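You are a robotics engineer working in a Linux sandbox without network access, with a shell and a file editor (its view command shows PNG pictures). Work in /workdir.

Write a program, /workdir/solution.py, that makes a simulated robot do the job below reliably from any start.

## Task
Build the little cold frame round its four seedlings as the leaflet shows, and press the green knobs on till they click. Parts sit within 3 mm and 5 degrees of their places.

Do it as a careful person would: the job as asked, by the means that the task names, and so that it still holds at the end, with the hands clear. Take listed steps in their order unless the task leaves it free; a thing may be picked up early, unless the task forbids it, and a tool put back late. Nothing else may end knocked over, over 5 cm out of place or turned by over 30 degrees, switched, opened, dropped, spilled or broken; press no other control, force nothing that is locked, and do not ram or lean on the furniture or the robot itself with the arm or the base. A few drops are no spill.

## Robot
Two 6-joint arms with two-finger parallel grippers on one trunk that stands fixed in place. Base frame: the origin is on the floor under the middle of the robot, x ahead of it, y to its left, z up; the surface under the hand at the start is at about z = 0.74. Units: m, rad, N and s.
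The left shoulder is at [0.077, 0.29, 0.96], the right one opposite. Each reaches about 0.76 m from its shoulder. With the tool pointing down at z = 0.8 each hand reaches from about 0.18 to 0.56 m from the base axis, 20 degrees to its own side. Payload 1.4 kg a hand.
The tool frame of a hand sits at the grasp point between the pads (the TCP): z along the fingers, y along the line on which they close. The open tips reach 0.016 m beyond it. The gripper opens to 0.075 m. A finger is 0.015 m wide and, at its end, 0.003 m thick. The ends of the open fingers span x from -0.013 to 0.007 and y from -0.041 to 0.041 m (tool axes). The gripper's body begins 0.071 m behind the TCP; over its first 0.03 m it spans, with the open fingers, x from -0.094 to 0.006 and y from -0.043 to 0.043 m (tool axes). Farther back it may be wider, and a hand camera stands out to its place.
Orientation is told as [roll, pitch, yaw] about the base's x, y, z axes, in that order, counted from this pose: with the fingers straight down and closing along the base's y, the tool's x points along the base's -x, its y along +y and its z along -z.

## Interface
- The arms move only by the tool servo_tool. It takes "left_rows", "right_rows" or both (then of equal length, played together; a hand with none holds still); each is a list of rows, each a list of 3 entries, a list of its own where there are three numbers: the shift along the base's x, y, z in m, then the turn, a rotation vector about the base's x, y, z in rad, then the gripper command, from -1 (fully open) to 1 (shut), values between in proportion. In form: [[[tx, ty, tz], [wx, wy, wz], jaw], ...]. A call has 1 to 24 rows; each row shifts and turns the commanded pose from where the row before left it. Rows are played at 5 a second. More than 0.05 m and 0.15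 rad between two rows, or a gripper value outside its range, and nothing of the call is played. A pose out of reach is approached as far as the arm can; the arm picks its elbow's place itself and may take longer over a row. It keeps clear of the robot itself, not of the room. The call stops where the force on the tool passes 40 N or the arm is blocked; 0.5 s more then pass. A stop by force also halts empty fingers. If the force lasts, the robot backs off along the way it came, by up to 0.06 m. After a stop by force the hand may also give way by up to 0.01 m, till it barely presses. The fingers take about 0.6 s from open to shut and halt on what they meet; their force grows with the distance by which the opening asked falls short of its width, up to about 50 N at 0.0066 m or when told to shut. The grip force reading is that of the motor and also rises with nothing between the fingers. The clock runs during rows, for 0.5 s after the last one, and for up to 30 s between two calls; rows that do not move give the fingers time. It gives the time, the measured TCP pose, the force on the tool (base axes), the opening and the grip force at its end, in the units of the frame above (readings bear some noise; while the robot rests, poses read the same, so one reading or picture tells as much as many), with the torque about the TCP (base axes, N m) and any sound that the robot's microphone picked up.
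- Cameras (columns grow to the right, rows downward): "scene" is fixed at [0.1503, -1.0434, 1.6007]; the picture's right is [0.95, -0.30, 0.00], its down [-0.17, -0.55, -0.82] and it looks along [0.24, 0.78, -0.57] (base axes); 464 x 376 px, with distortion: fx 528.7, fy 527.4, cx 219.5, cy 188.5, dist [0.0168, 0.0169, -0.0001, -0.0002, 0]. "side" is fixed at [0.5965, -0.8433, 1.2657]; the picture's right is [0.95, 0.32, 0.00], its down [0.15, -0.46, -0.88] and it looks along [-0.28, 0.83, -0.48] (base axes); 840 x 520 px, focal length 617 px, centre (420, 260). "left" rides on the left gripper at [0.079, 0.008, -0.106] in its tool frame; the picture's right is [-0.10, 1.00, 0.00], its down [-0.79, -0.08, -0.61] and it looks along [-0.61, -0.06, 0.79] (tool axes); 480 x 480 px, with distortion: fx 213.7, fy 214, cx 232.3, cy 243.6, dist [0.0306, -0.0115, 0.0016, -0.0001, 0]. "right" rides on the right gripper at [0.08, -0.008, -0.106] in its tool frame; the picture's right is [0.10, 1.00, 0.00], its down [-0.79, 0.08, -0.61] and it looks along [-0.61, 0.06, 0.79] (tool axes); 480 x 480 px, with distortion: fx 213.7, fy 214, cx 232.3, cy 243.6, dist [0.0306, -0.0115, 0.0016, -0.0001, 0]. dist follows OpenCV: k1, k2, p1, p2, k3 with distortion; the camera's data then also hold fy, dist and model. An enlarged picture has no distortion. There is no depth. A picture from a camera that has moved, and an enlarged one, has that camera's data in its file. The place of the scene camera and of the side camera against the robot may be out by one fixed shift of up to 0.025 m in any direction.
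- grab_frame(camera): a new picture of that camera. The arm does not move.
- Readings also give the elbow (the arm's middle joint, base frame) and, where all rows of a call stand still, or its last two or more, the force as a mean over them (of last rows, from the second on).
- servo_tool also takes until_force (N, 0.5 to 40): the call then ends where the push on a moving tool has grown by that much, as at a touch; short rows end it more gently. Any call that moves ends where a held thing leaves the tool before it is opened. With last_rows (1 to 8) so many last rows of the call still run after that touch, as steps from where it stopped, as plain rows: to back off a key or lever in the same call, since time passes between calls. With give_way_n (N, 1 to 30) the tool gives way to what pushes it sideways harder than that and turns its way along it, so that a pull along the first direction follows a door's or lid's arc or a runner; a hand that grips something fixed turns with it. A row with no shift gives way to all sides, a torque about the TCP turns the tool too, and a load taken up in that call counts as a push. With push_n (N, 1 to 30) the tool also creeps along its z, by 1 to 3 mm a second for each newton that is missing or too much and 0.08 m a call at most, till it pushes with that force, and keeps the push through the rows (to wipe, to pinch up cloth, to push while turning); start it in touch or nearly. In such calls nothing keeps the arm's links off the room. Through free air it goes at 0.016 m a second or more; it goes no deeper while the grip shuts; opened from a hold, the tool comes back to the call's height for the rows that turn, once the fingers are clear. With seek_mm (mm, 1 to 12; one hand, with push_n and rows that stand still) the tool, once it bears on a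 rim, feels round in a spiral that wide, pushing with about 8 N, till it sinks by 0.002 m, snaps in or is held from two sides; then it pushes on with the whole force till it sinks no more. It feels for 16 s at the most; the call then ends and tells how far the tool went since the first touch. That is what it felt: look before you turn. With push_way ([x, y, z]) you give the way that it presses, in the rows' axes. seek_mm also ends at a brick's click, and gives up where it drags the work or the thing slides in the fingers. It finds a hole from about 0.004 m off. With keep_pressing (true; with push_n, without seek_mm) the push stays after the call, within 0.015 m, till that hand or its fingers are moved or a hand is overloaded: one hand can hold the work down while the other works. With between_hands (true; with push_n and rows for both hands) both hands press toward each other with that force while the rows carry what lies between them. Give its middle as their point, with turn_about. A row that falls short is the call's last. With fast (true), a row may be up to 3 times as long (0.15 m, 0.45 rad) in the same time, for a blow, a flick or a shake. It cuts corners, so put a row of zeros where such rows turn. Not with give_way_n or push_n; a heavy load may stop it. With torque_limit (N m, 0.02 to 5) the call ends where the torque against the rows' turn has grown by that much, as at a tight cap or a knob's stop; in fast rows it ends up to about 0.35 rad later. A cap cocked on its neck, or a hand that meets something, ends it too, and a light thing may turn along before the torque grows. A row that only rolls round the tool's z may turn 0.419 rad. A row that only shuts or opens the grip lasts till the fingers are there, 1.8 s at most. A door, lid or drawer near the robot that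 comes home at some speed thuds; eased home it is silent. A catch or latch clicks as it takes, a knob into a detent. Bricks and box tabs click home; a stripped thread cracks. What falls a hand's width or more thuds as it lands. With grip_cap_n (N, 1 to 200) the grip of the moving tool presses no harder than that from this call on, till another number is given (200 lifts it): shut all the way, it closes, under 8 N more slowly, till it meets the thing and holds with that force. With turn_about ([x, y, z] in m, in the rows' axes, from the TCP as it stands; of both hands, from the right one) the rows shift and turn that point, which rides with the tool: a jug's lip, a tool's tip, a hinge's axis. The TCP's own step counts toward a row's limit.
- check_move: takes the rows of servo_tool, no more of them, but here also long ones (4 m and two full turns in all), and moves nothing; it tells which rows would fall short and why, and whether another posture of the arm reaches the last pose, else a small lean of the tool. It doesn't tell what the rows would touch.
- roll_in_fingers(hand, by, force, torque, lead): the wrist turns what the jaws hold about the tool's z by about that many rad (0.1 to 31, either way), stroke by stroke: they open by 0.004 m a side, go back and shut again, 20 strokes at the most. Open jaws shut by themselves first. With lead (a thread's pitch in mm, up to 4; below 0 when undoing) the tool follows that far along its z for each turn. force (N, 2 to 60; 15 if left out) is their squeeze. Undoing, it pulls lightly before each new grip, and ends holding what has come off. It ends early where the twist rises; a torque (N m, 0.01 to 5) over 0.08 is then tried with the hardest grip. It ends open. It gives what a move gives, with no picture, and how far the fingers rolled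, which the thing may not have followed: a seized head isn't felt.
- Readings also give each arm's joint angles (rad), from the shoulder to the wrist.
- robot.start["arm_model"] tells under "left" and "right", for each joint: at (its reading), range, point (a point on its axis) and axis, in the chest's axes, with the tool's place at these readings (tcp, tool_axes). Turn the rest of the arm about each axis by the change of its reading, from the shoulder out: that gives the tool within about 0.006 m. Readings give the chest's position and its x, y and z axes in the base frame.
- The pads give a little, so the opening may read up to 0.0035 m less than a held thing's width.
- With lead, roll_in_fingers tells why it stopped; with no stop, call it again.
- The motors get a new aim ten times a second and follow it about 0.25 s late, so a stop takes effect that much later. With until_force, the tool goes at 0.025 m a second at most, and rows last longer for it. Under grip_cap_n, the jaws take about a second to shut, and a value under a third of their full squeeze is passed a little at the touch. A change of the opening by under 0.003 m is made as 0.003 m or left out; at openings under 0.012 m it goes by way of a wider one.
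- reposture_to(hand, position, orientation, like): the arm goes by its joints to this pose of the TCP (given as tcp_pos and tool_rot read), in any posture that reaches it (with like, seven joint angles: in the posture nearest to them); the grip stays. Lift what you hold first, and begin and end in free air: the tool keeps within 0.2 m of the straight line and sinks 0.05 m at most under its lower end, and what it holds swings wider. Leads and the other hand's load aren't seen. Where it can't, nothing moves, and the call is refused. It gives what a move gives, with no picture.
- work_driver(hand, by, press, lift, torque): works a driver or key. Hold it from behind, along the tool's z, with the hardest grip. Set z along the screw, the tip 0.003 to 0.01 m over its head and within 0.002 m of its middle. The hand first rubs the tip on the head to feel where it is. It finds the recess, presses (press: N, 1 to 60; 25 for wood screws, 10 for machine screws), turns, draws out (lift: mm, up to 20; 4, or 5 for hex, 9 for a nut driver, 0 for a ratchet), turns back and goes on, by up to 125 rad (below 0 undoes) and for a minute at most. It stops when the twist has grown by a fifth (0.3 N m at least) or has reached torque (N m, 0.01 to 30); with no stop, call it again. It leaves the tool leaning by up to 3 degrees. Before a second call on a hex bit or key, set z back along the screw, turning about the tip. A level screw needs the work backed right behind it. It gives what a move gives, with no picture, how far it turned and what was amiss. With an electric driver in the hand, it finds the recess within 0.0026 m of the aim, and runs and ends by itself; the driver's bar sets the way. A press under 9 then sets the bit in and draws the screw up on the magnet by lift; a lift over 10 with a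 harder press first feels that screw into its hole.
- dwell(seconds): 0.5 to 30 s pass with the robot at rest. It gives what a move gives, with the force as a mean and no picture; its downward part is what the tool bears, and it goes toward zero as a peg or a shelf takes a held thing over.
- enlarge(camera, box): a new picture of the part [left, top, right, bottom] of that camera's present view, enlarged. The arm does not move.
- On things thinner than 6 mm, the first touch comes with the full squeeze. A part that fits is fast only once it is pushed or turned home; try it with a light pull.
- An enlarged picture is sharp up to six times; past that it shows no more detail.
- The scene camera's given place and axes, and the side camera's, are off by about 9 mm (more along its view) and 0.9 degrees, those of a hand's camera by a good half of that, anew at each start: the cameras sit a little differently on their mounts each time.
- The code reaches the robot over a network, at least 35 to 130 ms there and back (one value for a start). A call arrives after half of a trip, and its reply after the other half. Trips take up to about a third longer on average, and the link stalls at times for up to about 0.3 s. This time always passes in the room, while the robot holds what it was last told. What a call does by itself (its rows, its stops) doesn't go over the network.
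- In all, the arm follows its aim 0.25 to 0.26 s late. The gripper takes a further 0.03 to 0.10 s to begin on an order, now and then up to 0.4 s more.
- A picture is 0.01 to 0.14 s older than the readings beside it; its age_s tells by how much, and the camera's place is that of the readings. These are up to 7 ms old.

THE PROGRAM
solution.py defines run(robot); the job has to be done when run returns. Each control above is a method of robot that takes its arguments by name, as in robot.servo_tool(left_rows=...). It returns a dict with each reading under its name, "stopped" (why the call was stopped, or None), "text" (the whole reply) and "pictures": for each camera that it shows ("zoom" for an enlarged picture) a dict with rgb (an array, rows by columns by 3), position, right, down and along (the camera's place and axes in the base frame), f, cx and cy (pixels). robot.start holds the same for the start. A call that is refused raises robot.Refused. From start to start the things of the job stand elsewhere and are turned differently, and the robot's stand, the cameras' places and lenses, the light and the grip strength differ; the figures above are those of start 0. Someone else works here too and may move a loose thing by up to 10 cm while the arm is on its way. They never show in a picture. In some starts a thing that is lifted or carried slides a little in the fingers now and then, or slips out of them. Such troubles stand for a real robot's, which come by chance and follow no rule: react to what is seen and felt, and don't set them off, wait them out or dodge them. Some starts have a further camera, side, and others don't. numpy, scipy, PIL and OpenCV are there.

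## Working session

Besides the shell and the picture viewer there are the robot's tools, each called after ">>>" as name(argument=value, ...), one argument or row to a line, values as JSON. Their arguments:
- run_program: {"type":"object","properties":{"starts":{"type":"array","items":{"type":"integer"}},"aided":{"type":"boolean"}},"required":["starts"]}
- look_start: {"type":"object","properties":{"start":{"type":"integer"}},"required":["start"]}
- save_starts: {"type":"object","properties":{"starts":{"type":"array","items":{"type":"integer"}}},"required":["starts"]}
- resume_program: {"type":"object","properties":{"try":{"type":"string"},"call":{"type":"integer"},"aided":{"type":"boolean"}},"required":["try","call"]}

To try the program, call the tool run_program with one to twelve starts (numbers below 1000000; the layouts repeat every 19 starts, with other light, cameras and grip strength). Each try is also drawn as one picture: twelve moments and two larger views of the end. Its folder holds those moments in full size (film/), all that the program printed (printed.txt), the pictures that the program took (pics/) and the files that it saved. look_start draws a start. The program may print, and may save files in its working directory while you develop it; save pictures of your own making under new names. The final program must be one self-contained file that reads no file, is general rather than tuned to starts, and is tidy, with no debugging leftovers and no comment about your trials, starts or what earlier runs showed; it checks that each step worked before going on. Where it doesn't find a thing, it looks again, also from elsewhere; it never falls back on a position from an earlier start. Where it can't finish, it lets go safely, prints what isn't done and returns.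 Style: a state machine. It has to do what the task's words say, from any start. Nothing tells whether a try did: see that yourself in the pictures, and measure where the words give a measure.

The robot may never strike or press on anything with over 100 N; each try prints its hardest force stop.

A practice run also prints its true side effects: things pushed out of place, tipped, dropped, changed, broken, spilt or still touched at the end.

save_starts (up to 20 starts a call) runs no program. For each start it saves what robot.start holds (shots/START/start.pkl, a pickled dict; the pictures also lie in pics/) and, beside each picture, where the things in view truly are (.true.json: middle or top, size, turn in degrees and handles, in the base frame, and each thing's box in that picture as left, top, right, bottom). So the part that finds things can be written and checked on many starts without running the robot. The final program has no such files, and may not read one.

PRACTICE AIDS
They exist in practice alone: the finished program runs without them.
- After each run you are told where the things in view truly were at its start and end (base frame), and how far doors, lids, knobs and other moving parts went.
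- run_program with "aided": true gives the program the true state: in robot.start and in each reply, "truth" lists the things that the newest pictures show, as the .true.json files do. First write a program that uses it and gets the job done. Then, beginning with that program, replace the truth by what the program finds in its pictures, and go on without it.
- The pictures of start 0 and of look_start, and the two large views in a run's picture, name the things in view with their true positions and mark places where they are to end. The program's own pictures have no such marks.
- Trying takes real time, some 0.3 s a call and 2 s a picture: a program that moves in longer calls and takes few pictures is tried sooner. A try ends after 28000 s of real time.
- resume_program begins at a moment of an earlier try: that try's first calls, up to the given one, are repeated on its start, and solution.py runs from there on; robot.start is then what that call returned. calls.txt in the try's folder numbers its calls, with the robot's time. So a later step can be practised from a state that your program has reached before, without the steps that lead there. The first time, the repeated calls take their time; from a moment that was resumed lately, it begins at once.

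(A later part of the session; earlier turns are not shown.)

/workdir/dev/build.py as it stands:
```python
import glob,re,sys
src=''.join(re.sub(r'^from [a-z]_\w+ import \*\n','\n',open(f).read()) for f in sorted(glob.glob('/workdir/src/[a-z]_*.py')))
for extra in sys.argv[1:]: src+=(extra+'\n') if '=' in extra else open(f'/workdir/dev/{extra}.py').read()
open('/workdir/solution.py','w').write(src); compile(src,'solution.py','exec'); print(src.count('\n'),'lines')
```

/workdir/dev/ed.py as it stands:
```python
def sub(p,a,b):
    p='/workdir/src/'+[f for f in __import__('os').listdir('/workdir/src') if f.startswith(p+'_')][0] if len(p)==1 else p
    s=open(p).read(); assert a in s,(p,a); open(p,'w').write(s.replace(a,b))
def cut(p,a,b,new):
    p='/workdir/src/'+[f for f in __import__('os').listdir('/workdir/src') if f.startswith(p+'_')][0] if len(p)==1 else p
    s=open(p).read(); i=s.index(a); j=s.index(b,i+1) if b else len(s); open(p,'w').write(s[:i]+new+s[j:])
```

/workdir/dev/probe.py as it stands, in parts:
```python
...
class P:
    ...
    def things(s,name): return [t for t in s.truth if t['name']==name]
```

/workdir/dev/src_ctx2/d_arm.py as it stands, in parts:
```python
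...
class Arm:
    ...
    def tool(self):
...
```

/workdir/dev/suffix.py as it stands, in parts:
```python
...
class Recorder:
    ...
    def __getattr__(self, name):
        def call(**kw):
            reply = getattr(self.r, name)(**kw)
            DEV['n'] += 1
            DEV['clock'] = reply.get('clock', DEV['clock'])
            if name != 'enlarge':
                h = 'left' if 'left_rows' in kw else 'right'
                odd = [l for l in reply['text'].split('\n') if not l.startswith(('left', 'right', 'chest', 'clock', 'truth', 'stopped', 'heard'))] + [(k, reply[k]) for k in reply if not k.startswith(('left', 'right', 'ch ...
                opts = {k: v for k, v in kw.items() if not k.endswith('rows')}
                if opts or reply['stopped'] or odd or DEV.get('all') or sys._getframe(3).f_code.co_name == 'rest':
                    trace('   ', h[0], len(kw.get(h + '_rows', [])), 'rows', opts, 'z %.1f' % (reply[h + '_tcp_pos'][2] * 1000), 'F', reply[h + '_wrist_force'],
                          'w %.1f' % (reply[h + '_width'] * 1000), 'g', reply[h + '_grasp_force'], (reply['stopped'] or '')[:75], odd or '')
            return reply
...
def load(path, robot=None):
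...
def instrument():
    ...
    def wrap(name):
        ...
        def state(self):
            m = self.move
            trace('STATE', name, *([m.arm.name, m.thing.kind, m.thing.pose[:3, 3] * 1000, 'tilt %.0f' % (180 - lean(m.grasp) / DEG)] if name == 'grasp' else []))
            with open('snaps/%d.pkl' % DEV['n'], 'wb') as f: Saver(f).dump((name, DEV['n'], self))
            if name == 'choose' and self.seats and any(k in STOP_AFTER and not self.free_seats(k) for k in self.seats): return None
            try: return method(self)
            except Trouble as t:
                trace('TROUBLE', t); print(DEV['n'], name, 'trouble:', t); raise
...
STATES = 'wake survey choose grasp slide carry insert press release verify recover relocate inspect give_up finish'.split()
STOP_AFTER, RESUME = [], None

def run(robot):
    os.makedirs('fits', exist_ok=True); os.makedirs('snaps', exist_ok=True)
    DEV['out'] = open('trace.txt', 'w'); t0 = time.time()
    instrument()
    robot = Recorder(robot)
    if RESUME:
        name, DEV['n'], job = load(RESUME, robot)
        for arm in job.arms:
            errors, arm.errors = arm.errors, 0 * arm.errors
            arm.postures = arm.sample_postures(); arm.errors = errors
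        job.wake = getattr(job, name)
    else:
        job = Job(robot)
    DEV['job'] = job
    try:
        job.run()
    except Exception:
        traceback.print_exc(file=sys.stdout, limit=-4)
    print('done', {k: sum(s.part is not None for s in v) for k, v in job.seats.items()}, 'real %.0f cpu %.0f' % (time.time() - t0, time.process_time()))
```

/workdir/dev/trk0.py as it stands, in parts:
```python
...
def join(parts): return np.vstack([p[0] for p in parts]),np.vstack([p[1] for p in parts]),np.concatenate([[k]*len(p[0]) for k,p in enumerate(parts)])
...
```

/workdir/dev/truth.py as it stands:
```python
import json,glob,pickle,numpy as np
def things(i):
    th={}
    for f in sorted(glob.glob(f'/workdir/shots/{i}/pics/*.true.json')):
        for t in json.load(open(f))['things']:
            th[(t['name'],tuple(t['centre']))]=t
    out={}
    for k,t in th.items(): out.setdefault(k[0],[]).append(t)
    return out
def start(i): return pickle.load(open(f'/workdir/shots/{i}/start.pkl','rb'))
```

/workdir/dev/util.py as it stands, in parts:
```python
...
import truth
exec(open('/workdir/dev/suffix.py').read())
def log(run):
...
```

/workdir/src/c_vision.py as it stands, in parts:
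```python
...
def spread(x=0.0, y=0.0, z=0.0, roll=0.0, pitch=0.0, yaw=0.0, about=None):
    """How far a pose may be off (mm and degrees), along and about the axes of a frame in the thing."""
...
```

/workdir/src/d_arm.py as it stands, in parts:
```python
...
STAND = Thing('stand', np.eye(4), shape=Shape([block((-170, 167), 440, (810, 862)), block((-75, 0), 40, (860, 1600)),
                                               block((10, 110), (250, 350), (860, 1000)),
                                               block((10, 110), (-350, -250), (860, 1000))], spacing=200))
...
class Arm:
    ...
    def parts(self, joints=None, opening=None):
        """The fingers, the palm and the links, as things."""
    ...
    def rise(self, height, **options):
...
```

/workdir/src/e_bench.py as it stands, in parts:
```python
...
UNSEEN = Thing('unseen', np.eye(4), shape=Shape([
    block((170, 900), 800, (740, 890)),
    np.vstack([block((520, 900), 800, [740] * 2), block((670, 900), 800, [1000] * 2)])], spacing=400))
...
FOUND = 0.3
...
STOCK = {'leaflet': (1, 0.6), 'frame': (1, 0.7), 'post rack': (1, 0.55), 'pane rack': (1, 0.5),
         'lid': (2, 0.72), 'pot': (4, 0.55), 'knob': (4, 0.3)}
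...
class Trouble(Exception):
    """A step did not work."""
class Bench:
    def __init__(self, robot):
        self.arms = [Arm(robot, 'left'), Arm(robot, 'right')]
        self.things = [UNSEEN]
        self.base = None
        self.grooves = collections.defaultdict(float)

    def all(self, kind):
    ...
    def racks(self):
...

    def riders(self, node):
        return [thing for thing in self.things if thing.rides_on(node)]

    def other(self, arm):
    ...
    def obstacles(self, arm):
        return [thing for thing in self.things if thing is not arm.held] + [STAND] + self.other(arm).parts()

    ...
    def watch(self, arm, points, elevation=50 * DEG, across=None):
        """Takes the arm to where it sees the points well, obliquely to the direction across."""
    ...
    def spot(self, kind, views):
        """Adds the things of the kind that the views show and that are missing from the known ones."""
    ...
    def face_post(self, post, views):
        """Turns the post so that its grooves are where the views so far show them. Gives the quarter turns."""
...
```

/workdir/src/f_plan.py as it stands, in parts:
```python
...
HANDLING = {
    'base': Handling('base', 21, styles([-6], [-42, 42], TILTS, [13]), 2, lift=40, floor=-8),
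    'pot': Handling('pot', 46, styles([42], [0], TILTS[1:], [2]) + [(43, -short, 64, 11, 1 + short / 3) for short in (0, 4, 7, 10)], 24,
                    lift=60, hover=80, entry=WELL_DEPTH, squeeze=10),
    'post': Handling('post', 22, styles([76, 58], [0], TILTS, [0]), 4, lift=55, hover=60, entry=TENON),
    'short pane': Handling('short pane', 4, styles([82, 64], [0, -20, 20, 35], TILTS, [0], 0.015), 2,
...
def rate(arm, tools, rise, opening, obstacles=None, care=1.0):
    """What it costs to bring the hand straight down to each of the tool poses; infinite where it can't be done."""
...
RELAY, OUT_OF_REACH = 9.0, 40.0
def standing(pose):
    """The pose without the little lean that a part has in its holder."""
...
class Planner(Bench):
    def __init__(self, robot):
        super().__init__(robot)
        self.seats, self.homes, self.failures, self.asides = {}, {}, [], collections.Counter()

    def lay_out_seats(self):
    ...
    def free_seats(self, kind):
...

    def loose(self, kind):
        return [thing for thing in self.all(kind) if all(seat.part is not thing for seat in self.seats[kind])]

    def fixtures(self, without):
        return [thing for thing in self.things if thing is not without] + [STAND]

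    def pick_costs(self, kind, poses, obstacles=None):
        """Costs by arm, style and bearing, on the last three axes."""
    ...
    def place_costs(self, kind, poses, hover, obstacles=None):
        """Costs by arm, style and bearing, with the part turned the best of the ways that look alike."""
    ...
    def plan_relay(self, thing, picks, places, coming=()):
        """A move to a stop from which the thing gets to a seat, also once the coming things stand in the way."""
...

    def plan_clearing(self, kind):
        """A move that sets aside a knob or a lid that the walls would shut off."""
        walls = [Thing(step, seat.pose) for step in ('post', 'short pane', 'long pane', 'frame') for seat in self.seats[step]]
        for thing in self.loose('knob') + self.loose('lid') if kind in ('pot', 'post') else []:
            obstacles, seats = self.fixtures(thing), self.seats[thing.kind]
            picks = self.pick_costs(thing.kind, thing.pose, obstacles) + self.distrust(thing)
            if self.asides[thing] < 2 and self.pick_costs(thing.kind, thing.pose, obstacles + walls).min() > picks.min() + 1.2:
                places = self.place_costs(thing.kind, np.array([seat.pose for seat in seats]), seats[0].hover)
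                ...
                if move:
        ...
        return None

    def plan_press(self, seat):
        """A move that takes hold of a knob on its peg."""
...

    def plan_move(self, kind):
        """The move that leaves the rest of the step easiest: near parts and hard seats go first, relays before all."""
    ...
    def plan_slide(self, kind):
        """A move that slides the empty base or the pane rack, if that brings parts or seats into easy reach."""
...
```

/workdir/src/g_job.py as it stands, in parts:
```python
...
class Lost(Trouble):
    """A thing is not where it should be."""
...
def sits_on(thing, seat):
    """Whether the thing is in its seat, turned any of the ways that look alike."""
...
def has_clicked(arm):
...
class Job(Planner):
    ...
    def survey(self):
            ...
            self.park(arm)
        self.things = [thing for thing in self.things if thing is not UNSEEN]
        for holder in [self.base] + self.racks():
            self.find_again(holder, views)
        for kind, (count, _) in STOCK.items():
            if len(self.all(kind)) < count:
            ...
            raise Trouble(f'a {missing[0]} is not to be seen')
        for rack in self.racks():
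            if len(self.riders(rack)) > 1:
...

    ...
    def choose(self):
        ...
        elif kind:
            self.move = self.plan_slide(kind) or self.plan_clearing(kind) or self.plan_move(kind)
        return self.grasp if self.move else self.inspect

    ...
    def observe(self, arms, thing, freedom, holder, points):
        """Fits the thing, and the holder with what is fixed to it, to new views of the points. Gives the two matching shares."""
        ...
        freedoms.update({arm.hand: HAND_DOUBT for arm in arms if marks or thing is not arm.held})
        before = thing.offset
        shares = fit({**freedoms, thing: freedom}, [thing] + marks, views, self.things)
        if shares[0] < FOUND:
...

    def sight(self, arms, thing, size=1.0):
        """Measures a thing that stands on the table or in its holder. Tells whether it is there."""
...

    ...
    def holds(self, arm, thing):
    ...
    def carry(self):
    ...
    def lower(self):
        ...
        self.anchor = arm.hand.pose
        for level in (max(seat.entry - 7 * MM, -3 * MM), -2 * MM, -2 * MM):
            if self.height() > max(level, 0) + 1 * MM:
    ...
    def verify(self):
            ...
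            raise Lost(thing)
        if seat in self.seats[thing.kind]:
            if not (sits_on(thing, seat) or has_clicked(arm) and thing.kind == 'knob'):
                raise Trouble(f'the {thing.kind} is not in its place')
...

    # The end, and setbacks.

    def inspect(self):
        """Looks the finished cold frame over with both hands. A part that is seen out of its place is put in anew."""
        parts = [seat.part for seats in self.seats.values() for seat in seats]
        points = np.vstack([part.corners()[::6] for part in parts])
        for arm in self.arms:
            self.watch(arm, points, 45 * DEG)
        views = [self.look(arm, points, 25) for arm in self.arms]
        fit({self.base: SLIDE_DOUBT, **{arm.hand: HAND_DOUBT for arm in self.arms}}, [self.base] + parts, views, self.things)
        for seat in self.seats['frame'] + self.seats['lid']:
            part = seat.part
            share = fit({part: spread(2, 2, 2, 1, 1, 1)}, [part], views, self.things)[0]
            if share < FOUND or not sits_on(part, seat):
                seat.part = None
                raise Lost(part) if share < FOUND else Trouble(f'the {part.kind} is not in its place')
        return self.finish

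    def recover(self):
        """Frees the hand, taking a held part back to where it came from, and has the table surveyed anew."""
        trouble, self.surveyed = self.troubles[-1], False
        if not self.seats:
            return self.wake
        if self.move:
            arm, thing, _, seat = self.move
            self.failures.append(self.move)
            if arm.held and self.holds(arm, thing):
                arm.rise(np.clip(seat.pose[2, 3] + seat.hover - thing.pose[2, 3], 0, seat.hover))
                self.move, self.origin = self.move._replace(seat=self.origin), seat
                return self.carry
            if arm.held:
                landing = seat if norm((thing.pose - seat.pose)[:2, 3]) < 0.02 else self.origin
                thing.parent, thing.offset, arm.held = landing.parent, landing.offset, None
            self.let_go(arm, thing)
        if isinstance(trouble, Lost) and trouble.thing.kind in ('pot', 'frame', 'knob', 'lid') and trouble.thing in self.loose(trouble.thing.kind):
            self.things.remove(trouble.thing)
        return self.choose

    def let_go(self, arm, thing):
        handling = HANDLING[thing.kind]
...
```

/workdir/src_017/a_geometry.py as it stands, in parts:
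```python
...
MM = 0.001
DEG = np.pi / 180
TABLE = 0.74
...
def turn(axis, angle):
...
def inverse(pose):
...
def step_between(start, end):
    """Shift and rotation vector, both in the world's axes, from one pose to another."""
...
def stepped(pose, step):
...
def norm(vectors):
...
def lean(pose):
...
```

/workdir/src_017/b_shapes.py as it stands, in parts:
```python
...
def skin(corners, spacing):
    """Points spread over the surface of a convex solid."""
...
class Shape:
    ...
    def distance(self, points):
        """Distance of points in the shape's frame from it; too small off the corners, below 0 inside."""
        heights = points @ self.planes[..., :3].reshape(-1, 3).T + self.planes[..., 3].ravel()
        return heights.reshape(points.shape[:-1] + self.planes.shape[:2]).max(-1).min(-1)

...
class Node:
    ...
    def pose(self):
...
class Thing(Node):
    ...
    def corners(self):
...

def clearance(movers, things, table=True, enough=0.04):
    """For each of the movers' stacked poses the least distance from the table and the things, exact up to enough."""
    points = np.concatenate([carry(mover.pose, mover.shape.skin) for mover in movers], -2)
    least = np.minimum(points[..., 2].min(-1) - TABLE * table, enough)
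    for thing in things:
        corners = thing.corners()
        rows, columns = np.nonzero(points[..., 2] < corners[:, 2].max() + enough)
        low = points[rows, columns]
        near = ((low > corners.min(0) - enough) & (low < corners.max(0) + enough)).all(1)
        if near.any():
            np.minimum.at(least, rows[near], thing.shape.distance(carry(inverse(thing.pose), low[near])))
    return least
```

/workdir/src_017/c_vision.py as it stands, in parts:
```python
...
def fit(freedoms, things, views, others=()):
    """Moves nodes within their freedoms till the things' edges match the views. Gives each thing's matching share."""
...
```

```bash
cd /workdir/dev; cat > e3.py <<'E'
from ed import *
sub('e',"self.things = [UNSEEN]","self.things = []")
sub('e',"""        return [thing for thing in self.things if thing is not arm.held] + [STAND] + self.other(arm).parts()""",
"""        unseen = [] if self.all('leaflet') and len(self.racks()) == 2 else [UNSEEN]
        return [thing for thing in self.things if thing is not arm.held] + [STAND] + unseen + self.other(arm).parts()""")
sub('e',"    def riders(","""    def missing(self):
        return [kind for kind, (count, _) in STOCK.items() if len(self.all(kind)) < count]

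    def riders(""")
sub('g',"        self.things = [thing for thing in self.things if thing is not UNSEEN]\n","")
cut('g',"        for kind, (count, _) in STOCK.items():","        for rack in self.racks():",'''        for kind in self.missing():
            self.spot(kind, views)
        if self.missing():
            raise Trouble(f'a {self.missing()[0]} is not to be seen')
''')
sub('g',"for level in (max(seat.entry - 7 * MM, -3 * MM), -2 * MM, -2 * MM):","for level in (max(seat.entry - 7 * MM, -3 * MM), -3 * MM):")
cut('g',"        before = thing.offset\n","    def sight(",'''        known, holder_known = thing.offset, holder and holder.offset
        shares = fit({**freedoms, thing: freedom}, [thing] + marks, views, self.things)
        share, holder_share = shares[0], shares[1:].max(initial=0)
        if holder and max(share, holder_share) < FOUND:
            holder.offset = holder_known
        if share < FOUND:
            thing.offset = known
        elif thing.kind == 'post' and thing.parent is holder and self.face_post(thing, views):
            raise Trouble('the grooves of a post face another way than they seemed to')
        return share, holder_share

''')
cut('g',"        if seat in self.seats[thing.kind]:\n            if not (sits","    # The end",'''        if seat not in self.seats[thing.kind]:
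            return self.choose
        if thing.kind == 'knob' and not has_clicked(arm):
            self.unpressed.append(seat)
        elif thing.kind != 'knob' and not sits_on(thing, seat):
            raise Trouble(f'the {thing.kind} is not in its place')
        seat.part = thing
        if thing.kind == 'frame':
            for upper in self.seats['knob'] + self.seats['lid']:
                upper.offset, upper.parent = inverse(seat.offset) @ upper.offset, thing
        return self.choose

''')
cut('g',"    def inspect(","    def let_go",'''    def inspect(self):
        """Looks the finished cold frame over with both hands. A lid that has come out of its place is put in anew."""
        frame, = self.all('frame')
        points = np.vstack([frame.corners(), self.base.corners()])
        for arm in self.arms:
            self.watch(arm, points, 45 * DEG)
        for seat in self.seats['lid']:
            lid = seat.part
            share = self.observe(self.arms, lid, spread(2, 2, 2, 1, 1, 1), frame, frame.corners())[0]
            if share < FOUND or not sits_on(lid, seat):
                seat.part = None
                raise Lost(lid) if share < FOUND else Trouble('a lid is not in its place')
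        return self.finish

    def recover(self):
        """Frees the hand, taking a held part back to where it came from, and has the table surveyed anew."""
        trouble, self.surveyed = self.troubles[-1], False
        if not self.seats:
            return self.wake
        if self.move:
            arm, thing, _, seat = self.move
            self.failures.append(self.move)
            if arm.held and self.holds(arm, thing):
                arm.rise(np.clip(seat.pose[2, 3] + seat.hover - thing.pose[2, 3], 0, seat.hover))
                self.move, self.origin = self.move._replace(seat=self.origin), seat
                return self.carry
            if arm.held and norm((thing.pose - seat.pose)[:2, 3]) < 0.02:
                return self.release
            if arm.held:
                thing.parent, thing.offset = self.origin.parent, self.origin.offset
            self.let_go(arm, thing)
        if isinstance(trouble, Lost) and trouble.thing in self.loose('pot', 'frame', 'knob', 'lid'):
            self.things.remove(trouble.thing)
        return self.choose

''')
cut('f',"    def loose(","    def fixtures",'''    def loose(self, *kinds):
        return [thing for kind in kinds for thing in self.all(kind) if all(seat.part is not thing for seat in self.seats[kind])]

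''')
sub('f',"self.loose('knob') + self.loose('lid') if","self.loose('knob', 'lid') if")
S='/workdir/dev/suffix.py'
sub(S,"co_name == 'rest'","co_name in ('grip', 'bear')")
sub(S,"""'z %.1f' % (reply[h + '_tcp_pos'][2] * 1000)""","""'at', (np.array(reply[h + '_tcp_pos']) * 1000).round(1).tolist()""")
sub(S,"        job.wake = getattr(job, name)\n","""        fresh = Job(robot); fresh.surveyed = True
        for k, v in vars(fresh).items(): job.__dict__.setdefault(k, v)
        for a, b in zip(job.arms, fresh.arms):
            for k, v in vars(b).items(): a.__dict__.setdefault(k, v)
        job.wake = getattr(job, AT or name)
""")
sub(S,"STOP_AFTER, RESUME = [], None","STOP_AFTER, RESUME, AT = [], None, None")
sub(S,"'tilt %.0f' % (180 - lean(m.grasp) / DEG)]","'to', (m.seat.pose[:3, 3] * 1000).round(), 'tilt %.0f' % (180 - lean(m.grasp) / DEG)]")
E
python e3.py
cat > a3.py <<'E'
from util import *
import sys
# offline plan of the whole job from the survey of a real run
for run in sys.argv[1:]:
    fs=sorted(glob.glob(f'/workdir/runs/{run}/snaps/*.pkl'),key=lambda p:int(os.path.basename(p)[:-4]))
    name,n,b=load(fs[2]); fresh=Job(type('R',(),dict(start=truth.start(0))))
    for k,v in vars(fresh).items(): b.__dict__.setdefault(k,v)
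    b.lay_out_seats(); out=[]; t0=time.time(); last=None
    for _ in range(40):
        kind=next((k for k in b.seats if b.free_seats(k)),None)
        if not kind: break
        if kind!=last: out.append('|'+kind[:4]); last=kind
        try:
            m=b.plan_slide(kind)
            if m:
                t=m.thing.parent or m.thing; D=m.seat.pose@inverse(standing(m.thing.pose)); st=step_between(t.pose,D@t.pose); b.asides[t]+=1
                out.append('[%s %.0f %.0f %.0f]'%(t.kind[:4],st[0]*1e3,st[1]*1e3,st[5]/DEG)); t.offset=stepped(t.pose,st*.87); continue
            m=b.plan_clearing(kind) or b.plan_move(kind)
        except Trouble as e: out.append('FAIL'); break
        H=HANDLING[m.thing.kind]; tool=standing(m.thing.pose)@m.grasp
        c=rate(m.arm,tool[None],H.lift,H.width+.016,b.fixtures(m.thing))[0]
        angles=np.array(H.turns)*2*np.pi/H.grasps.shape[1]; cs=rate(m.arm,m.seat.pose@turn('z',angles)@m.grasp,m.seat.hover,H.width+.006,b.fixtures(m.thing))
        final=m.seat in b.seats[kind]
        out.append('%s%s%.0f%s'%('' if final else 'RELAY' if m.thing.kind==kind else 'CLEAR',m.arm.name[0],180-lean(tool)/DEG,':%.1f/%.1f'%(c,cs.min()) if max(c,cs.min())>2 else ''))
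        m.thing.parent,m.thing.offset=m.seat.parent,m.seat.offset
        if final: m.seat.part=m.thing
    print(run[4:],' '.join(out),'%.0fs'%(time.time()-t0),flush=True)
E
(python a3.py 015_start{0,2,4,7} 017_start{1,5,6} > /tmp/a.txt 2>&1 &  python a3.py 017_start{8,9,10,11,12,13,14,15} > /tmp/b.txt 2>&1; wait); cat /tmp/a.txt /tmp/b.txt
```

```text
Still running in the background as job /tmp/bash_jobs.1000/e42f90dd74f0 (pid 6521).
```

```bash
cat /tmp/a.txt /tmp/b.txt; top -bn1 | head -12
```

```text
start0 |pot CLEARr30 CLEARl20 r20 r20 r30 r50 |post l30 r40 r10 r20 |shor [pane -30 0 -25] l30 l20 |long l30 l20 |fram l20 |knob r30 l20 r20 l30 |lid l20 r20 171s
start2 |pot CLEARl20 CLEARl20 CLEARl20 r20 r20 r20 r40 |post r30 r10 r20 r20 |shor l20 l20 |long l20 l10 |fram l0:2.4/0.3 |knob l30 l20 l20 l20 |lid r20 r20 176s
start4 |pot [base -43 0 0] CLEARl0 CLEARl20 r20 r20 r40 r30 |post r10 r40 r20 r20 |shor [pane -0 0 25] RELAYl20 r50 l20 |long l40 l30 |fram l30 |knob r40 r20 l20 r30 |lid r20 r20 172s
start8 |pot CLEARl20 r30 r40 l20 r30 |post r50 RELAYr20 l10 l40 r20 |shor [pane -0 0 -17] l20 l20 |long l40:0.3/2.2 l30 |fram l20 |knob l20 l20 l20 l0 |lid l20 l30 171s
start9 |pot CLEARl0 r30 r30 r60 l40 |post r50 RELAYr20 l10 l50 r30 |shor [pane 0 0 -17] l20 l20 |long l40 l10 |fram l20 |knob l30 l20 l20 r20 |lid l30 l20 166s
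start10 |pot [base -8 -13 9] CLEARl0 r40 l30 r30 r30 |post r50 l50 r30 r50 |shor [pane -15 0 -25] l20 l20 |long l40 l20 |fram l20 |knob l20 l20 l20 l40 |lid l20 l20 138s
top - 22:29:08 up 11:26,  0 users,  load average: 3.48, 2.91, 1.59
Tasks: 84 total, 3 running, 81 sleep, 0 d-sleep, 0 stopped, 0 zombie
%Cpu(s):100.0 us,  0.0 sy,  0.0 ni,  0.0 id,  0.0 wa,  0.0 hi,  0.0 si,  0.0 st 
MiB Mem :   3984.7 total,   3252.8 free,    681.5 used,    303.4 buff/cache     
MiB Swap:      0.0 total,      0.0 free,      0.0 used.   3303.2 avail Mem 

  PID USER      PR  NI    VIRT    RES    SHR S  %CPU  %MEM     TIME+ COMMAND
 6528 agent     20   0  591768 224900  54228 R 119.0   5.5   9:45.14 python3.13
 6527 agent     20   0  590544 218836  54116 R  76.2   5.4   9:43.57 python3.13
    1 root      10 -10   66012  13736  10140 S   0.0   0.3   1:44.49 process_a+
    2 root      20   0       0      0      0 S   0.0   0.0   0:00.00 kthreadd
    3 root      20   0       0      0      0 S   0.0   0.0   0:00.00 pool_work+
```

```bash
kill -- -$(cat /tmp/bash_jobs.1000/e42f90dd74f0/pid); cd /workdir/dev; python - <<'E'
from ed import *
cut('f',"    def plan_clearing","    def plan_press",'''    def plan_clearing(self):
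        """A move that sets aside a knob or a lid that the walls would shut off."""
        walls = [Thing(step, seat.pose) for step in ('post', 'short pane', 'long pane', 'frame') for seat in self.seats[step]]
        for thing in self.loose('knob', 'lid'):
            if self.shifts[thing] or not self.free_seats('post'):
                continue
            obstacles, seats = self.fixtures(thing), self.seats[thing.kind]
            if self.pick_costs(thing.kind, thing.pose, obstacles + walls).min() < 2.2:
                self.shifts[thing] += 1
                continue
            places = self.place_costs(thing.kind, np.array([seat.pose for seat in seats]), seats[0].hover)
            move = self.plan_relay(thing, self.pick_costs(thing.kind, thing.pose, obstacles), places.clip(None, RELAY).mean(0), walls)
            if move:
                self.shifts[thing] += 1
                return move
        return None

''')
for f in 'fg': sub(f,'self.asides','self.shifts')
sub('g',"self.plan_clearing(kind)","self.plan_clearing()")
sub('/workdir/dev/a3.py','b.asides','b.shifts'); sub('/workdir/dev/a3.py','plan_clearing(kind)','plan_clearing()')
E
export OMP_NUM_THREADS=1 OPENBLAS_NUM_THREADS=1; python -m cProfile -s cumtime a3.py 017_start1 | head -30 | cut -c1-260
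```

```text
start1 |pot CLEARl30 CLEARl20 l40 r30 r40 r50 |post r50 l40 RELAYr20 l20 RELAYr30 l40 |shor [pane -0 -0 -9] l20 l20 |long l40:1.6/2.9 l20 |fram l20 |knob l30 l20 l20 l20 |lid l20 l20 69s
         2003494 function calls (1973764 primitive calls) in 70.046 seconds

   Ordered by: cumulative time

   ncalls  tottime  percall  cumtime  percall filename:lineno(function)
    523/1    0.007    0.000   70.046   70.046 {built-in method builtins.exec}
        1    0.003    0.003   70.046   70.046 a3.py:1(<module>)
      382    0.231    0.001   66.028    0.173 f_plan.py:65(rate)
      500   27.524    0.055   62.287    0.125 b_shapes.py:268(clearance)
       91    0.030    0.000   41.851    0.460 f_plan.py:136(pick_costs)
       23    0.001    0.000   35.639    1.550 f_plan.py:197(plan_clearing)
        4    0.000    0.000   34.021    8.505 f_plan.py:180(plan_relay)
        8    0.000    0.000   33.918    4.240 f_plan.py:187(legs)
       21    0.002    0.000   24.437    1.164 f_plan.py:221(plan_move)
       77    0.022    0.000   23.901    0.310 f_plan.py:143(place_costs)
    82829   22.598    0.000   22.598    0.000 {method 'reduce' of 'numpy.ufunc' objects}
    11172    0.015    0.000   13.995    0.001 {method 'all' of 'numpy.ndarray' objects}
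    11200    0.006    0.000   13.980    0.001 _methods.py:66(_all)
     3221    3.659    0.001   11.731    0.004 b_shapes.py:102(distance)
       24    0.004    0.000    8.749    0.365 f_plan.py:260(plan_slide)
    26975    0.019    0.000    7.412    0.000 {method 'max' of 'numpy.ndarray' objects}
    27133    0.010    0.000    7.393    0.000 _methods.py:41(_amax)
    27599    0.023    0.000    6.803    0.000 fromnumeric.py:51(_wrapfunc)
    11172    0.007    0.000    6.778    0.001 fromnumeric.py:2018(nonzero)
    11172    6.758    0.001    6.758    0.001 {method 'nonzero' of 'numpy.ndarray' objects}
      384    0.212    0.001    6.230    0.016 d_arm.py:141(posture)
      384    0.066    0.000    3.882    0.010 d_arm.py:136(slack)
      384    0.035    0.000    3.663    0.010 d_arm.py:133(as_read)
      386    0.055    0.000    3.629    0.009 d_arm.py:103(bend)
```

```bash
cd /workdir/dev; python - <<'E'
from ed import *
cut('b',"def clearance(","",'''def clearance(movers, things, table=True, enough=0.04):
    """For each of the movers' stacked poses the least distance from the table and the things, exact up to enough."""
    least, boxes = enough, [(thing, thing.corners().min(0) - enough, thing.corners().max(0) + enough) for thing in things]
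    for mover in movers:
        poses = mover.pose.reshape(-1, 4, 4)
        points = poses[:, :3, :3] @ mover.shape.skin.T + poses[:, :3, 3:]
        lows, highs = points.min(2), points.max(2)
        least = np.minimum(least, lows[:, 2] - TABLE * table)
        for thing, low, high in boxes:
            close = np.flatnonzero(((highs > low) & (lows < high)).all(1))
            if len(close):
                rows, columns = np.nonzero(((points[close] > low[:, None]) & (points[close] < high[:, None])).all(1))
                inside = carry(inverse(thing.pose), points[close[rows], :, columns])
                np.minimum.at(least, close[rows], thing.shape.distance(inside))
    return least
''')
sub('b',"""        heights = points @ self.planes[..., :3].reshape(-1, 3).T + self.planes[..., 3].ravel()
        return heights.reshape(points.shape[:-1] + self.planes.shape[:2]).max(-1).min(-1)""",
"""        return (self.planes[..., :3] @ points.T + self.planes[..., 3:]).max(1).min(0)""")
E
grep -n "\.distance(\|\.room(\|clearance(" ../src/*.py | cut -c1-170; export OMP_NUM_THREADS=1 OPENBLAS_NUM_THREADS=1; timeout 300 python -m cProfile -s tottime a3.py 017_start1 | head -16 | cut -c1-260
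```

```text
../src/b_shapes.py:267:def clearance(movers, things, table=True, enough=0.04):
../src/b_shapes.py:280:                np.minimum.at(least, close[rows], thing.shape.distance(inside))
../src/d_arm.py:262:        return clearance(parts[:3] + parts[4:], obstacles, table)
../src/d_arm.py:267:        tight = self.room(ends, obstacles)
../src/d_arm.py:273:            return (self.room(path, obstacles) >= needed) & level
../src/e_bench.py:75:        if arm.room(postures, self.other(arm).parts(), table=False).min() < 0.03:
../src/e_bench.py:103:            for k in batch[arm.room(postures[batch], self.obstacles(arm)) > 0.025]:
../src/f_plan.py:20:        free = clearance([Thing('palm', shift(z=1.0) @ grasps, shape=PALM)], around) > 6 * MM
../src/f_plan.py:21:        free &= clearance([Thing('finger', shift(z=1.0) @ grasps, shape=FINGER)], around[1:]) > 3 * MM
../src/f_plan.py:74:        fingers, rest = [clearance(group, obstacles).reshape(-1, 3).min(1) for group in (parts[:2], parts[2:3] + parts[4:])]
../src/f_plan.py:176:            holes = [(pose, None) for pose in poses[clearance([Thing(thing.kind, poses)], self.fixtures(thing), table=False) > 0.03]]
../src/f_plan.py:253:        room = np.min([clearance([Thing(part.kind, stepped(thing.pose, share * steps) @ inverse(thing.pose) @ part.pose)
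start1 |pot CLEARl30 CLEARl20 l40 r30 r40 r50 |post r50 l40 RELAYr20 l20 RELAYr30 l40 |shor [pane -0 -0 -9] l20 l20 |long l40:1.6/2.9 l20 |fram l20 |knob l30 l20 l20 l20 |lid l20 l20 12s
         2687985 function calls (2651128 primitive calls) in 13.320 seconds

   Ordered by: internal time

   ncalls  tottime  percall  cumtime  percall filename:lineno(function)
      500    2.228    0.004    6.163    0.012 b_shapes.py:267(clearance)
      620    1.619    0.003    2.610    0.004 d_arm.py:28(chain)
     5955    1.544    0.000    2.114    0.000 b_shapes.py:102(distance)
    90865    1.393    0.000    1.393    0.000 {method 'reduce' of 'numpy.ufunc' objects}
      384    1.284    0.003    1.889    0.005 d_arm.py:37(solve)
     5104    1.118    0.000    1.408    0.000 a_geometry.py:27(turn)
    34100    0.473    0.000    0.473    0.000 {method 'nonzero' of 'numpy.ndarray' objects}
      386    0.389    0.001    3.213    0.008 d_arm.py:72(levers)
    28311    0.278    0.000    0.312    0.000 a_geometry.py:52(carry)
    13718    0.227    0.000    0.227    0.000 {method 'repeat' of 'numpy.ndarray' objects}
```

```bash
cd /workdir/dev; for s in 6 10 12; do grep "STATE" ../runs/017_start$s/trace.txt | grep -A4 "grasp.*frame" | tail -1; done; python build.py suffix "RESUME='/workdir/runs/017_start10/snaps/632.pkl'"; ls ../runs/017_start10/snaps | sort -n | tail -12 | tr '\n' ' '; (export OMP_NUM_THREADS=1 OPENBLAS_NUM_THREADS=1; python a3.py 015_start{0,2,4,7} 017_start{5,6,8,9,10,11,12,13,14,15} 2>&1)
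```

```text
 513  593.7 STATE verify
 632  711.8 STATE verify
 653  708.0 STATE verify
2009 lines
603.pkl 610.pkl 613.pkl 630.pkl 632.pkl 634.pkl 643.pkl 646.pkl 731.pkl 737.pkl 739.pkl 741.pkl start0 |pot CLEARr30 r20 r20 r30 r50 |post l30 r40 r10 r20 |shor [pane -30 0 -25] l30 l20 |long l30 l20 |fram l20 |knob r30 l0 l20 r20 |lid l20 r20 9s
start2 |pot CLEARl20 CLEARl20 CLEARl20 r20 r20 r20 r40 |post r30 r10 r20 r20 |shor l20 l20 |long l20 l10 |fram l0:2.4/0.3 |knob l30 l20 l20 l20 |lid r20 r20 14s
start4 |pot [base -43 0 0] CLEARl0 r20 r20 r40 r30 |post r10 CLEARr20:2.2/0.5 r40 r20 r20 |shor [pane -0 0 25] RELAYl20 r50 l20 |long l40 l30 |fram l30 |knob r20 r20 l40 l20 |lid r20 r20 23s
start7 |pot CLEARr30 l0 r20 r20 r40 |post r40 r10 r20 r10 |shor l20 l20 |long l20 l10 |fram l0 |knob r20 l10 l30 l20 |lid r20 r20 8s
start5 |pot CLEARr0 CLEARr30 CLEARl40 l20 r20 r20 r20 |post r40 r10 r20 r20 |shor l50 l20 |long l40 l20 |fram l10 |knob l20 r20 r20 l20 |lid r20 r20 11s
start6 |pot CLEARl20 CLEARl20 l0 r20 r20 r20 |post r40 r20 r20 r20 |shor l30 l20 |long l30 l10 |fram l0:2.3/0.6 |knob l40 l20 r40 l20 |lid r20 r20 10s
start8 |pot CLEARl0 CLEARl20 r30 r40 l20 r30 |post r50 RELAYr20 l10 l40 r20 |shor [pane -0 0 -17] l20 l20 |long l40:0.3/2.2 l30 |fram l20 |knob l20 l20 l20 l20 |lid l20 l30 12s
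start9 |pot CLEARl0 r30 r30 r60 l40 |post r50 RELAYr20 l10 l50 r30 |shor [pane 0 0 -17] l20 l20 |long l40 l10 |fram l20 |knob l30 l20 l20 r20 |lid l30 l20 8s
start10 |pot [base -8 -13 9] CLEARl0 r40 l30 r30 r30 |post r50 l50 r30 r50 |shor [pane -15 0 -25] l20 l20 |long l40 l20 |fram l20 |knob l20 l20 l20 l40 |lid l20 l20 9s
start11 |pot CLEARl30 r30 r20 l20 r50 |post l40 r40 r30 r20 |shor [pane -0 0 -17] l30 l20 |long l30 l20 |fram l20 |knob l20 r40 l20 l20 |lid l20 r30 8s
start12 |pot [base -15 -0 9] CLEARl0 r20 r30 r20 r40 |post l40 r20 r20 r30 |shor [pane -15 0 -25] l40 l20 |long l30 l20 |fram l20 |knob l30 r40 l0 r40 |lid r30 r20 11s
start13 |pot [base -37 -22 0] CLEARl0 r30 l40 r20 l30 |post RELAYr40 r20 RELAYr50 r40 r60 r40 |shor [pane -37 -22 25] [pane -5 -3 3] l30 l20 |long l40 l20 |fram l20 |knob r30 l0 r20 l20 |lid l20 r20 9s
start14 |pot l40 r30 r50 l30 |post r50 l40 l30 r30 |shor [pane 0 0 -17] l20 l20 |long l30 l30 |fram l20 |knob l20 l0 l0 r20 |lid l20 l20 5s
start15 |pot CLEARl0 r30 r30 l30 r64:2.0/1.1 |post r50 l50 r40 r20 |shor [pane -15 0 -25] l20 l20 |long l30 l20 |fram l20 |knob l20 l20 l20 l0 |lid l20 l20 9s
```

```bash
cd /workdir/dev; python - <<'E'
from ed import *
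cut('f',"    def plan_clearing","    def plan_press",'''    def plan_clearing(self):
        """A move that sets aside a knob or a lid that the walls would shut off."""
        steps = ('pot', 'post', 'short pane', 'long pane', 'frame')
        walls = [Thing(step, seat.pose) for step in steps for seat in self.seats[step]]
        for thing in self.loose('knob', 'lid'):
            if self.shifts[thing] or not self.free_seats('post'):
                continue
            obstacles, seats = self.fixtures(thing), self.seats[thing.kind]
            if self.pick_costs(thing.kind, thing.pose, [other for other in obstacles if other.kind not in steps] + walls).min() < 2.2:
                continue
            places = self.place_costs(thing.kind, np.array([seat.pose for seat in seats]), seats[0].hover)
            move = self.plan_relay(thing, self.pick_costs(thing.kind, thing.pose, obstacles), places.clip(None, RELAY).mean(0), walls)
            if move:
                self.shifts[thing] += 1
                return move
        return None

''')
E
cat > p9.py <<'E'
from util import *
import sys
for run in sys.argv[1:]:
    fs=sorted(glob.glob(f'/workdir/runs/{run}/snaps/*.pkl'),key=lambda p:int(os.path.basename(p)[:-4]))
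    name,n,b=load(fs[2]); steps = ('pot', 'post', 'short pane', 'long pane', 'frame')
    walls = [Thing(step, seat.pose) for step in steps for seat in b.seats[step]]
    print(run,[((t.pose[:2,3]*1000).round().astype(int).tolist(),round(float(b.pick_costs(t.kind,t.pose,b.fixtures(t)).min()),1),round(float(b.pick_costs(t.kind,t.pose,[o for o in b.fixtures(t) if o.kind not in steps]+walls).min()),1)) for t in b.loose('knob')])
E
export OMP_NUM_THREADS=1 OPENBLAS_NUM_THREADS=1; python p9.py 015_start{0,2,4,7} 017_start{1,5,6,8,9,10,11,12,13,14,15}; python build.py suffix "RESUME='/workdir/runs/017_start10/snaps/632.pkl'"
```

```text
015_start0 [([270, -21], 0.5, 0.5), ([263, 79], 0.5, 0.5), ([272, 160], 0.5, 1.2), ([571, -58], 0.8, 2.9)]
015_start2 [([233, -100], 1.1, inf), ([225, 29], 1.7, inf), ([529, 118], 0.6, 0.6), ([442, 176], 0.6, 1.8)]
015_start4 [([308, -34], 0.5, 0.6), ([527, 148], 1.4, 0.6), ([516, 79], 0.6, 1.9), ([609, -272], inf, 0.7)]
015_start7 [([497, 73], 0.6, 1.3), ([559, 38], 0.8, 0.8), ([556, 160], 1.0, 0.6), ([559, -89], 2.1, 0.7)]
017_start1 [([327, 74], 0.5, 1.8), ([276, 146], 0.5, 0.5), ([581, 107], 0.8, inf), ([579, 234], 1.7, inf)]
017_start5 [([248, -19], 0.5, 0.5), ([294, -49], 0.5, inf), ([445, 117], 0.9, inf), ([595, -19], 1.9, 2.4)]
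017_start6 [([313, 141], 0.5, 1.0), ([433, -132], 1.5, 1.6), ([239, -19], 0.6, inf), ([535, 109], 0.6, 2.2)]
017_start8 [([262, 104], 0.5, 0.5), ([298, 149], 0.5, 1.4), ([551, 324], 1.4, 0.8), ([562, 270], 0.6, inf)]
017_start9 [([253, 107], 0.5, 0.5), ([473, -61], 1.4, 0.6), ([301, 173], 0.5, 0.6), ([482, 280], 1.5, inf)]
017_start10 [([245, -43], 0.5, 0.5), ([607, 105], 0.8, 2.9), ([314, 110], 0.5, 3.1), ([299, 250], 0.5, 0.6)]
017_start11 [([359, 3], 0.5, 1.9), ([247, -134], 0.5, 0.5), ([302, 7], 0.5, 1.7), ([628, 228], 2.2, 0.8)]
017_start12 [([355, -87], 0.5, 1.4), ([293, -85], 0.5, 0.7), ([284, -45], 0.5, 2.2), ([239, -215], 0.7, 0.7)]
017_start13 [([332, 84], 0.5, 0.5), ([326, 217], 0.5, 0.5), ([499, -185], 0.5, 0.5), ([567, 253], 1.7, 1.1)]
017_start14 [([252, -25], 0.5, 0.5), ([304, 86], 0.5, 1.6), ([454, -161], 1.3, 0.5), ([303, 150], 0.5, 1.7)]
017_start15 [([248, 157], 0.5, 0.5), ([292, 225], 0.5, inf), ([334, 338], 0.5, 0.5), ([240, 227], 0.6, 0.6)]
2009 lines
```

>>> resume_program(
  try="017_start10",
  call=632,
)

```text
start 10: the program crashed; ended at 712 s after 0 calls; force stops 0; side effects: none; picture: runs/019_start10/film.png
truly, at the start (base frame, m): frame base middle [0.456, 0.16, 0.751], turned 82.0 degrees; potted seedling middle [0.404, -0.264, 0.776], turned -26.0 degrees; potted seedling middle [0.564, -0.281, 0.776], turned 167.0 degrees; potted seedling middle [0.31, -0.348, 0.776], turned 0.0 degrees; potted seedling middle [0.305, -0.219, 0.776], turned -28.0 degrees; corner post middle [0.559, -0.009, 0.814], turned -178.0 degrees; corner post middle [0.561, -0.065, 0.814], turned 92.0 degrees; corner post middle [0.563, -0.121, 0.814], turned -178.0 degrees; corner post middle [0.564, -0.177, 0.814], turned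 92.0 degrees; short pane middle [0.502, 0.417, 0.791], turned -82.0 degrees; short pane middle [0.541, 0.423, 0.791], turned -82.0 degrees; long pane middle [0.581, 0.429, 0.791], turned -82.0 degrees; long pane middle [0.621, 0.435, 0.791], turned -82.0 degrees; top frame middle [0.357, 0.461, 0.748], turned 76.0 degrees; frame lid middle [0.347, -0.035, 0.755], turned -92.0 degrees; frame lid middle [0.391, -0.128, 0.755], turned -84.0 degrees
truly, at the end (base frame, m): frame base middle [0.451, 0.154, 0.751], turned 88.0 degrees; potted seedling middle [0.48, 0.111, 0.788], turned 78.0 degrees; potted seedling middle [0.42, 0.114, 0.788], turned -165.0 degrees; potted seedling middle [0.422, 0.197, 0.788], turned -2.0 degrees; potted seedling middle [0.483, 0.194, 0.788], turned -61.0 degrees; corner post middle [0.512, 0.057, 0.814], turned 88.0 degrees; corner post middle [0.519, 0.247, 0.814], turned 177.0 degrees; corner post middle [0.389, 0.252, 0.814], turned -92.0 degrees; corner post middle [0.383, 0.062, 0.814], turned -2.0 degrees; short pane middle [0.447, 0.06, 0.807], turned 178.0 degrees; short pane middle [0.453, 0.249, 0.807], turned 178.0 degrees; long pane middle [0.386, 0.157, 0.807], turned 88.0 degrees; long pane middle [0.515, 0.151, 0.807], turned 88.0 degrees; top frame middle [0.45, 0.155, 0.862], turned 88.0 degrees; frame lid middle [0.347, -0.035, 0.755], turned -92.0 degrees; frame lid middle [0.391, -0.128, 0.755], turned -84.0 degrees
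Traceback (most recent call last):
  File "solution.py", line 1996, in run
    fresh = Job(robot); fresh.surveyed = True
  File "solution.py", line 1505, in __init__
    super().__init__(robot)
    ~~~~~~~~~~~~~~~~^^^^^^^
  File "solution.py", line 1275, in __init__
    super().__init__(robot)
    ~~~~~~~~~~~~~~~~^^^^^^^
  File "solution.py", line 932, in __init__
    self.arms = [Arm(robot, 'left'), Arm(robot, 'right')]
                 ~~~^^^^^^^^^^^^^^^
  File "solution.py", line 683, in __init__
    self.lens = {key: robot.start['pictures'][name][key] for key in ('f', 'cx', 'cy')}
                      ~~~~~~~~~~~~~~~~~~~~~~~^^^^^^
KeyError: 'left'
```

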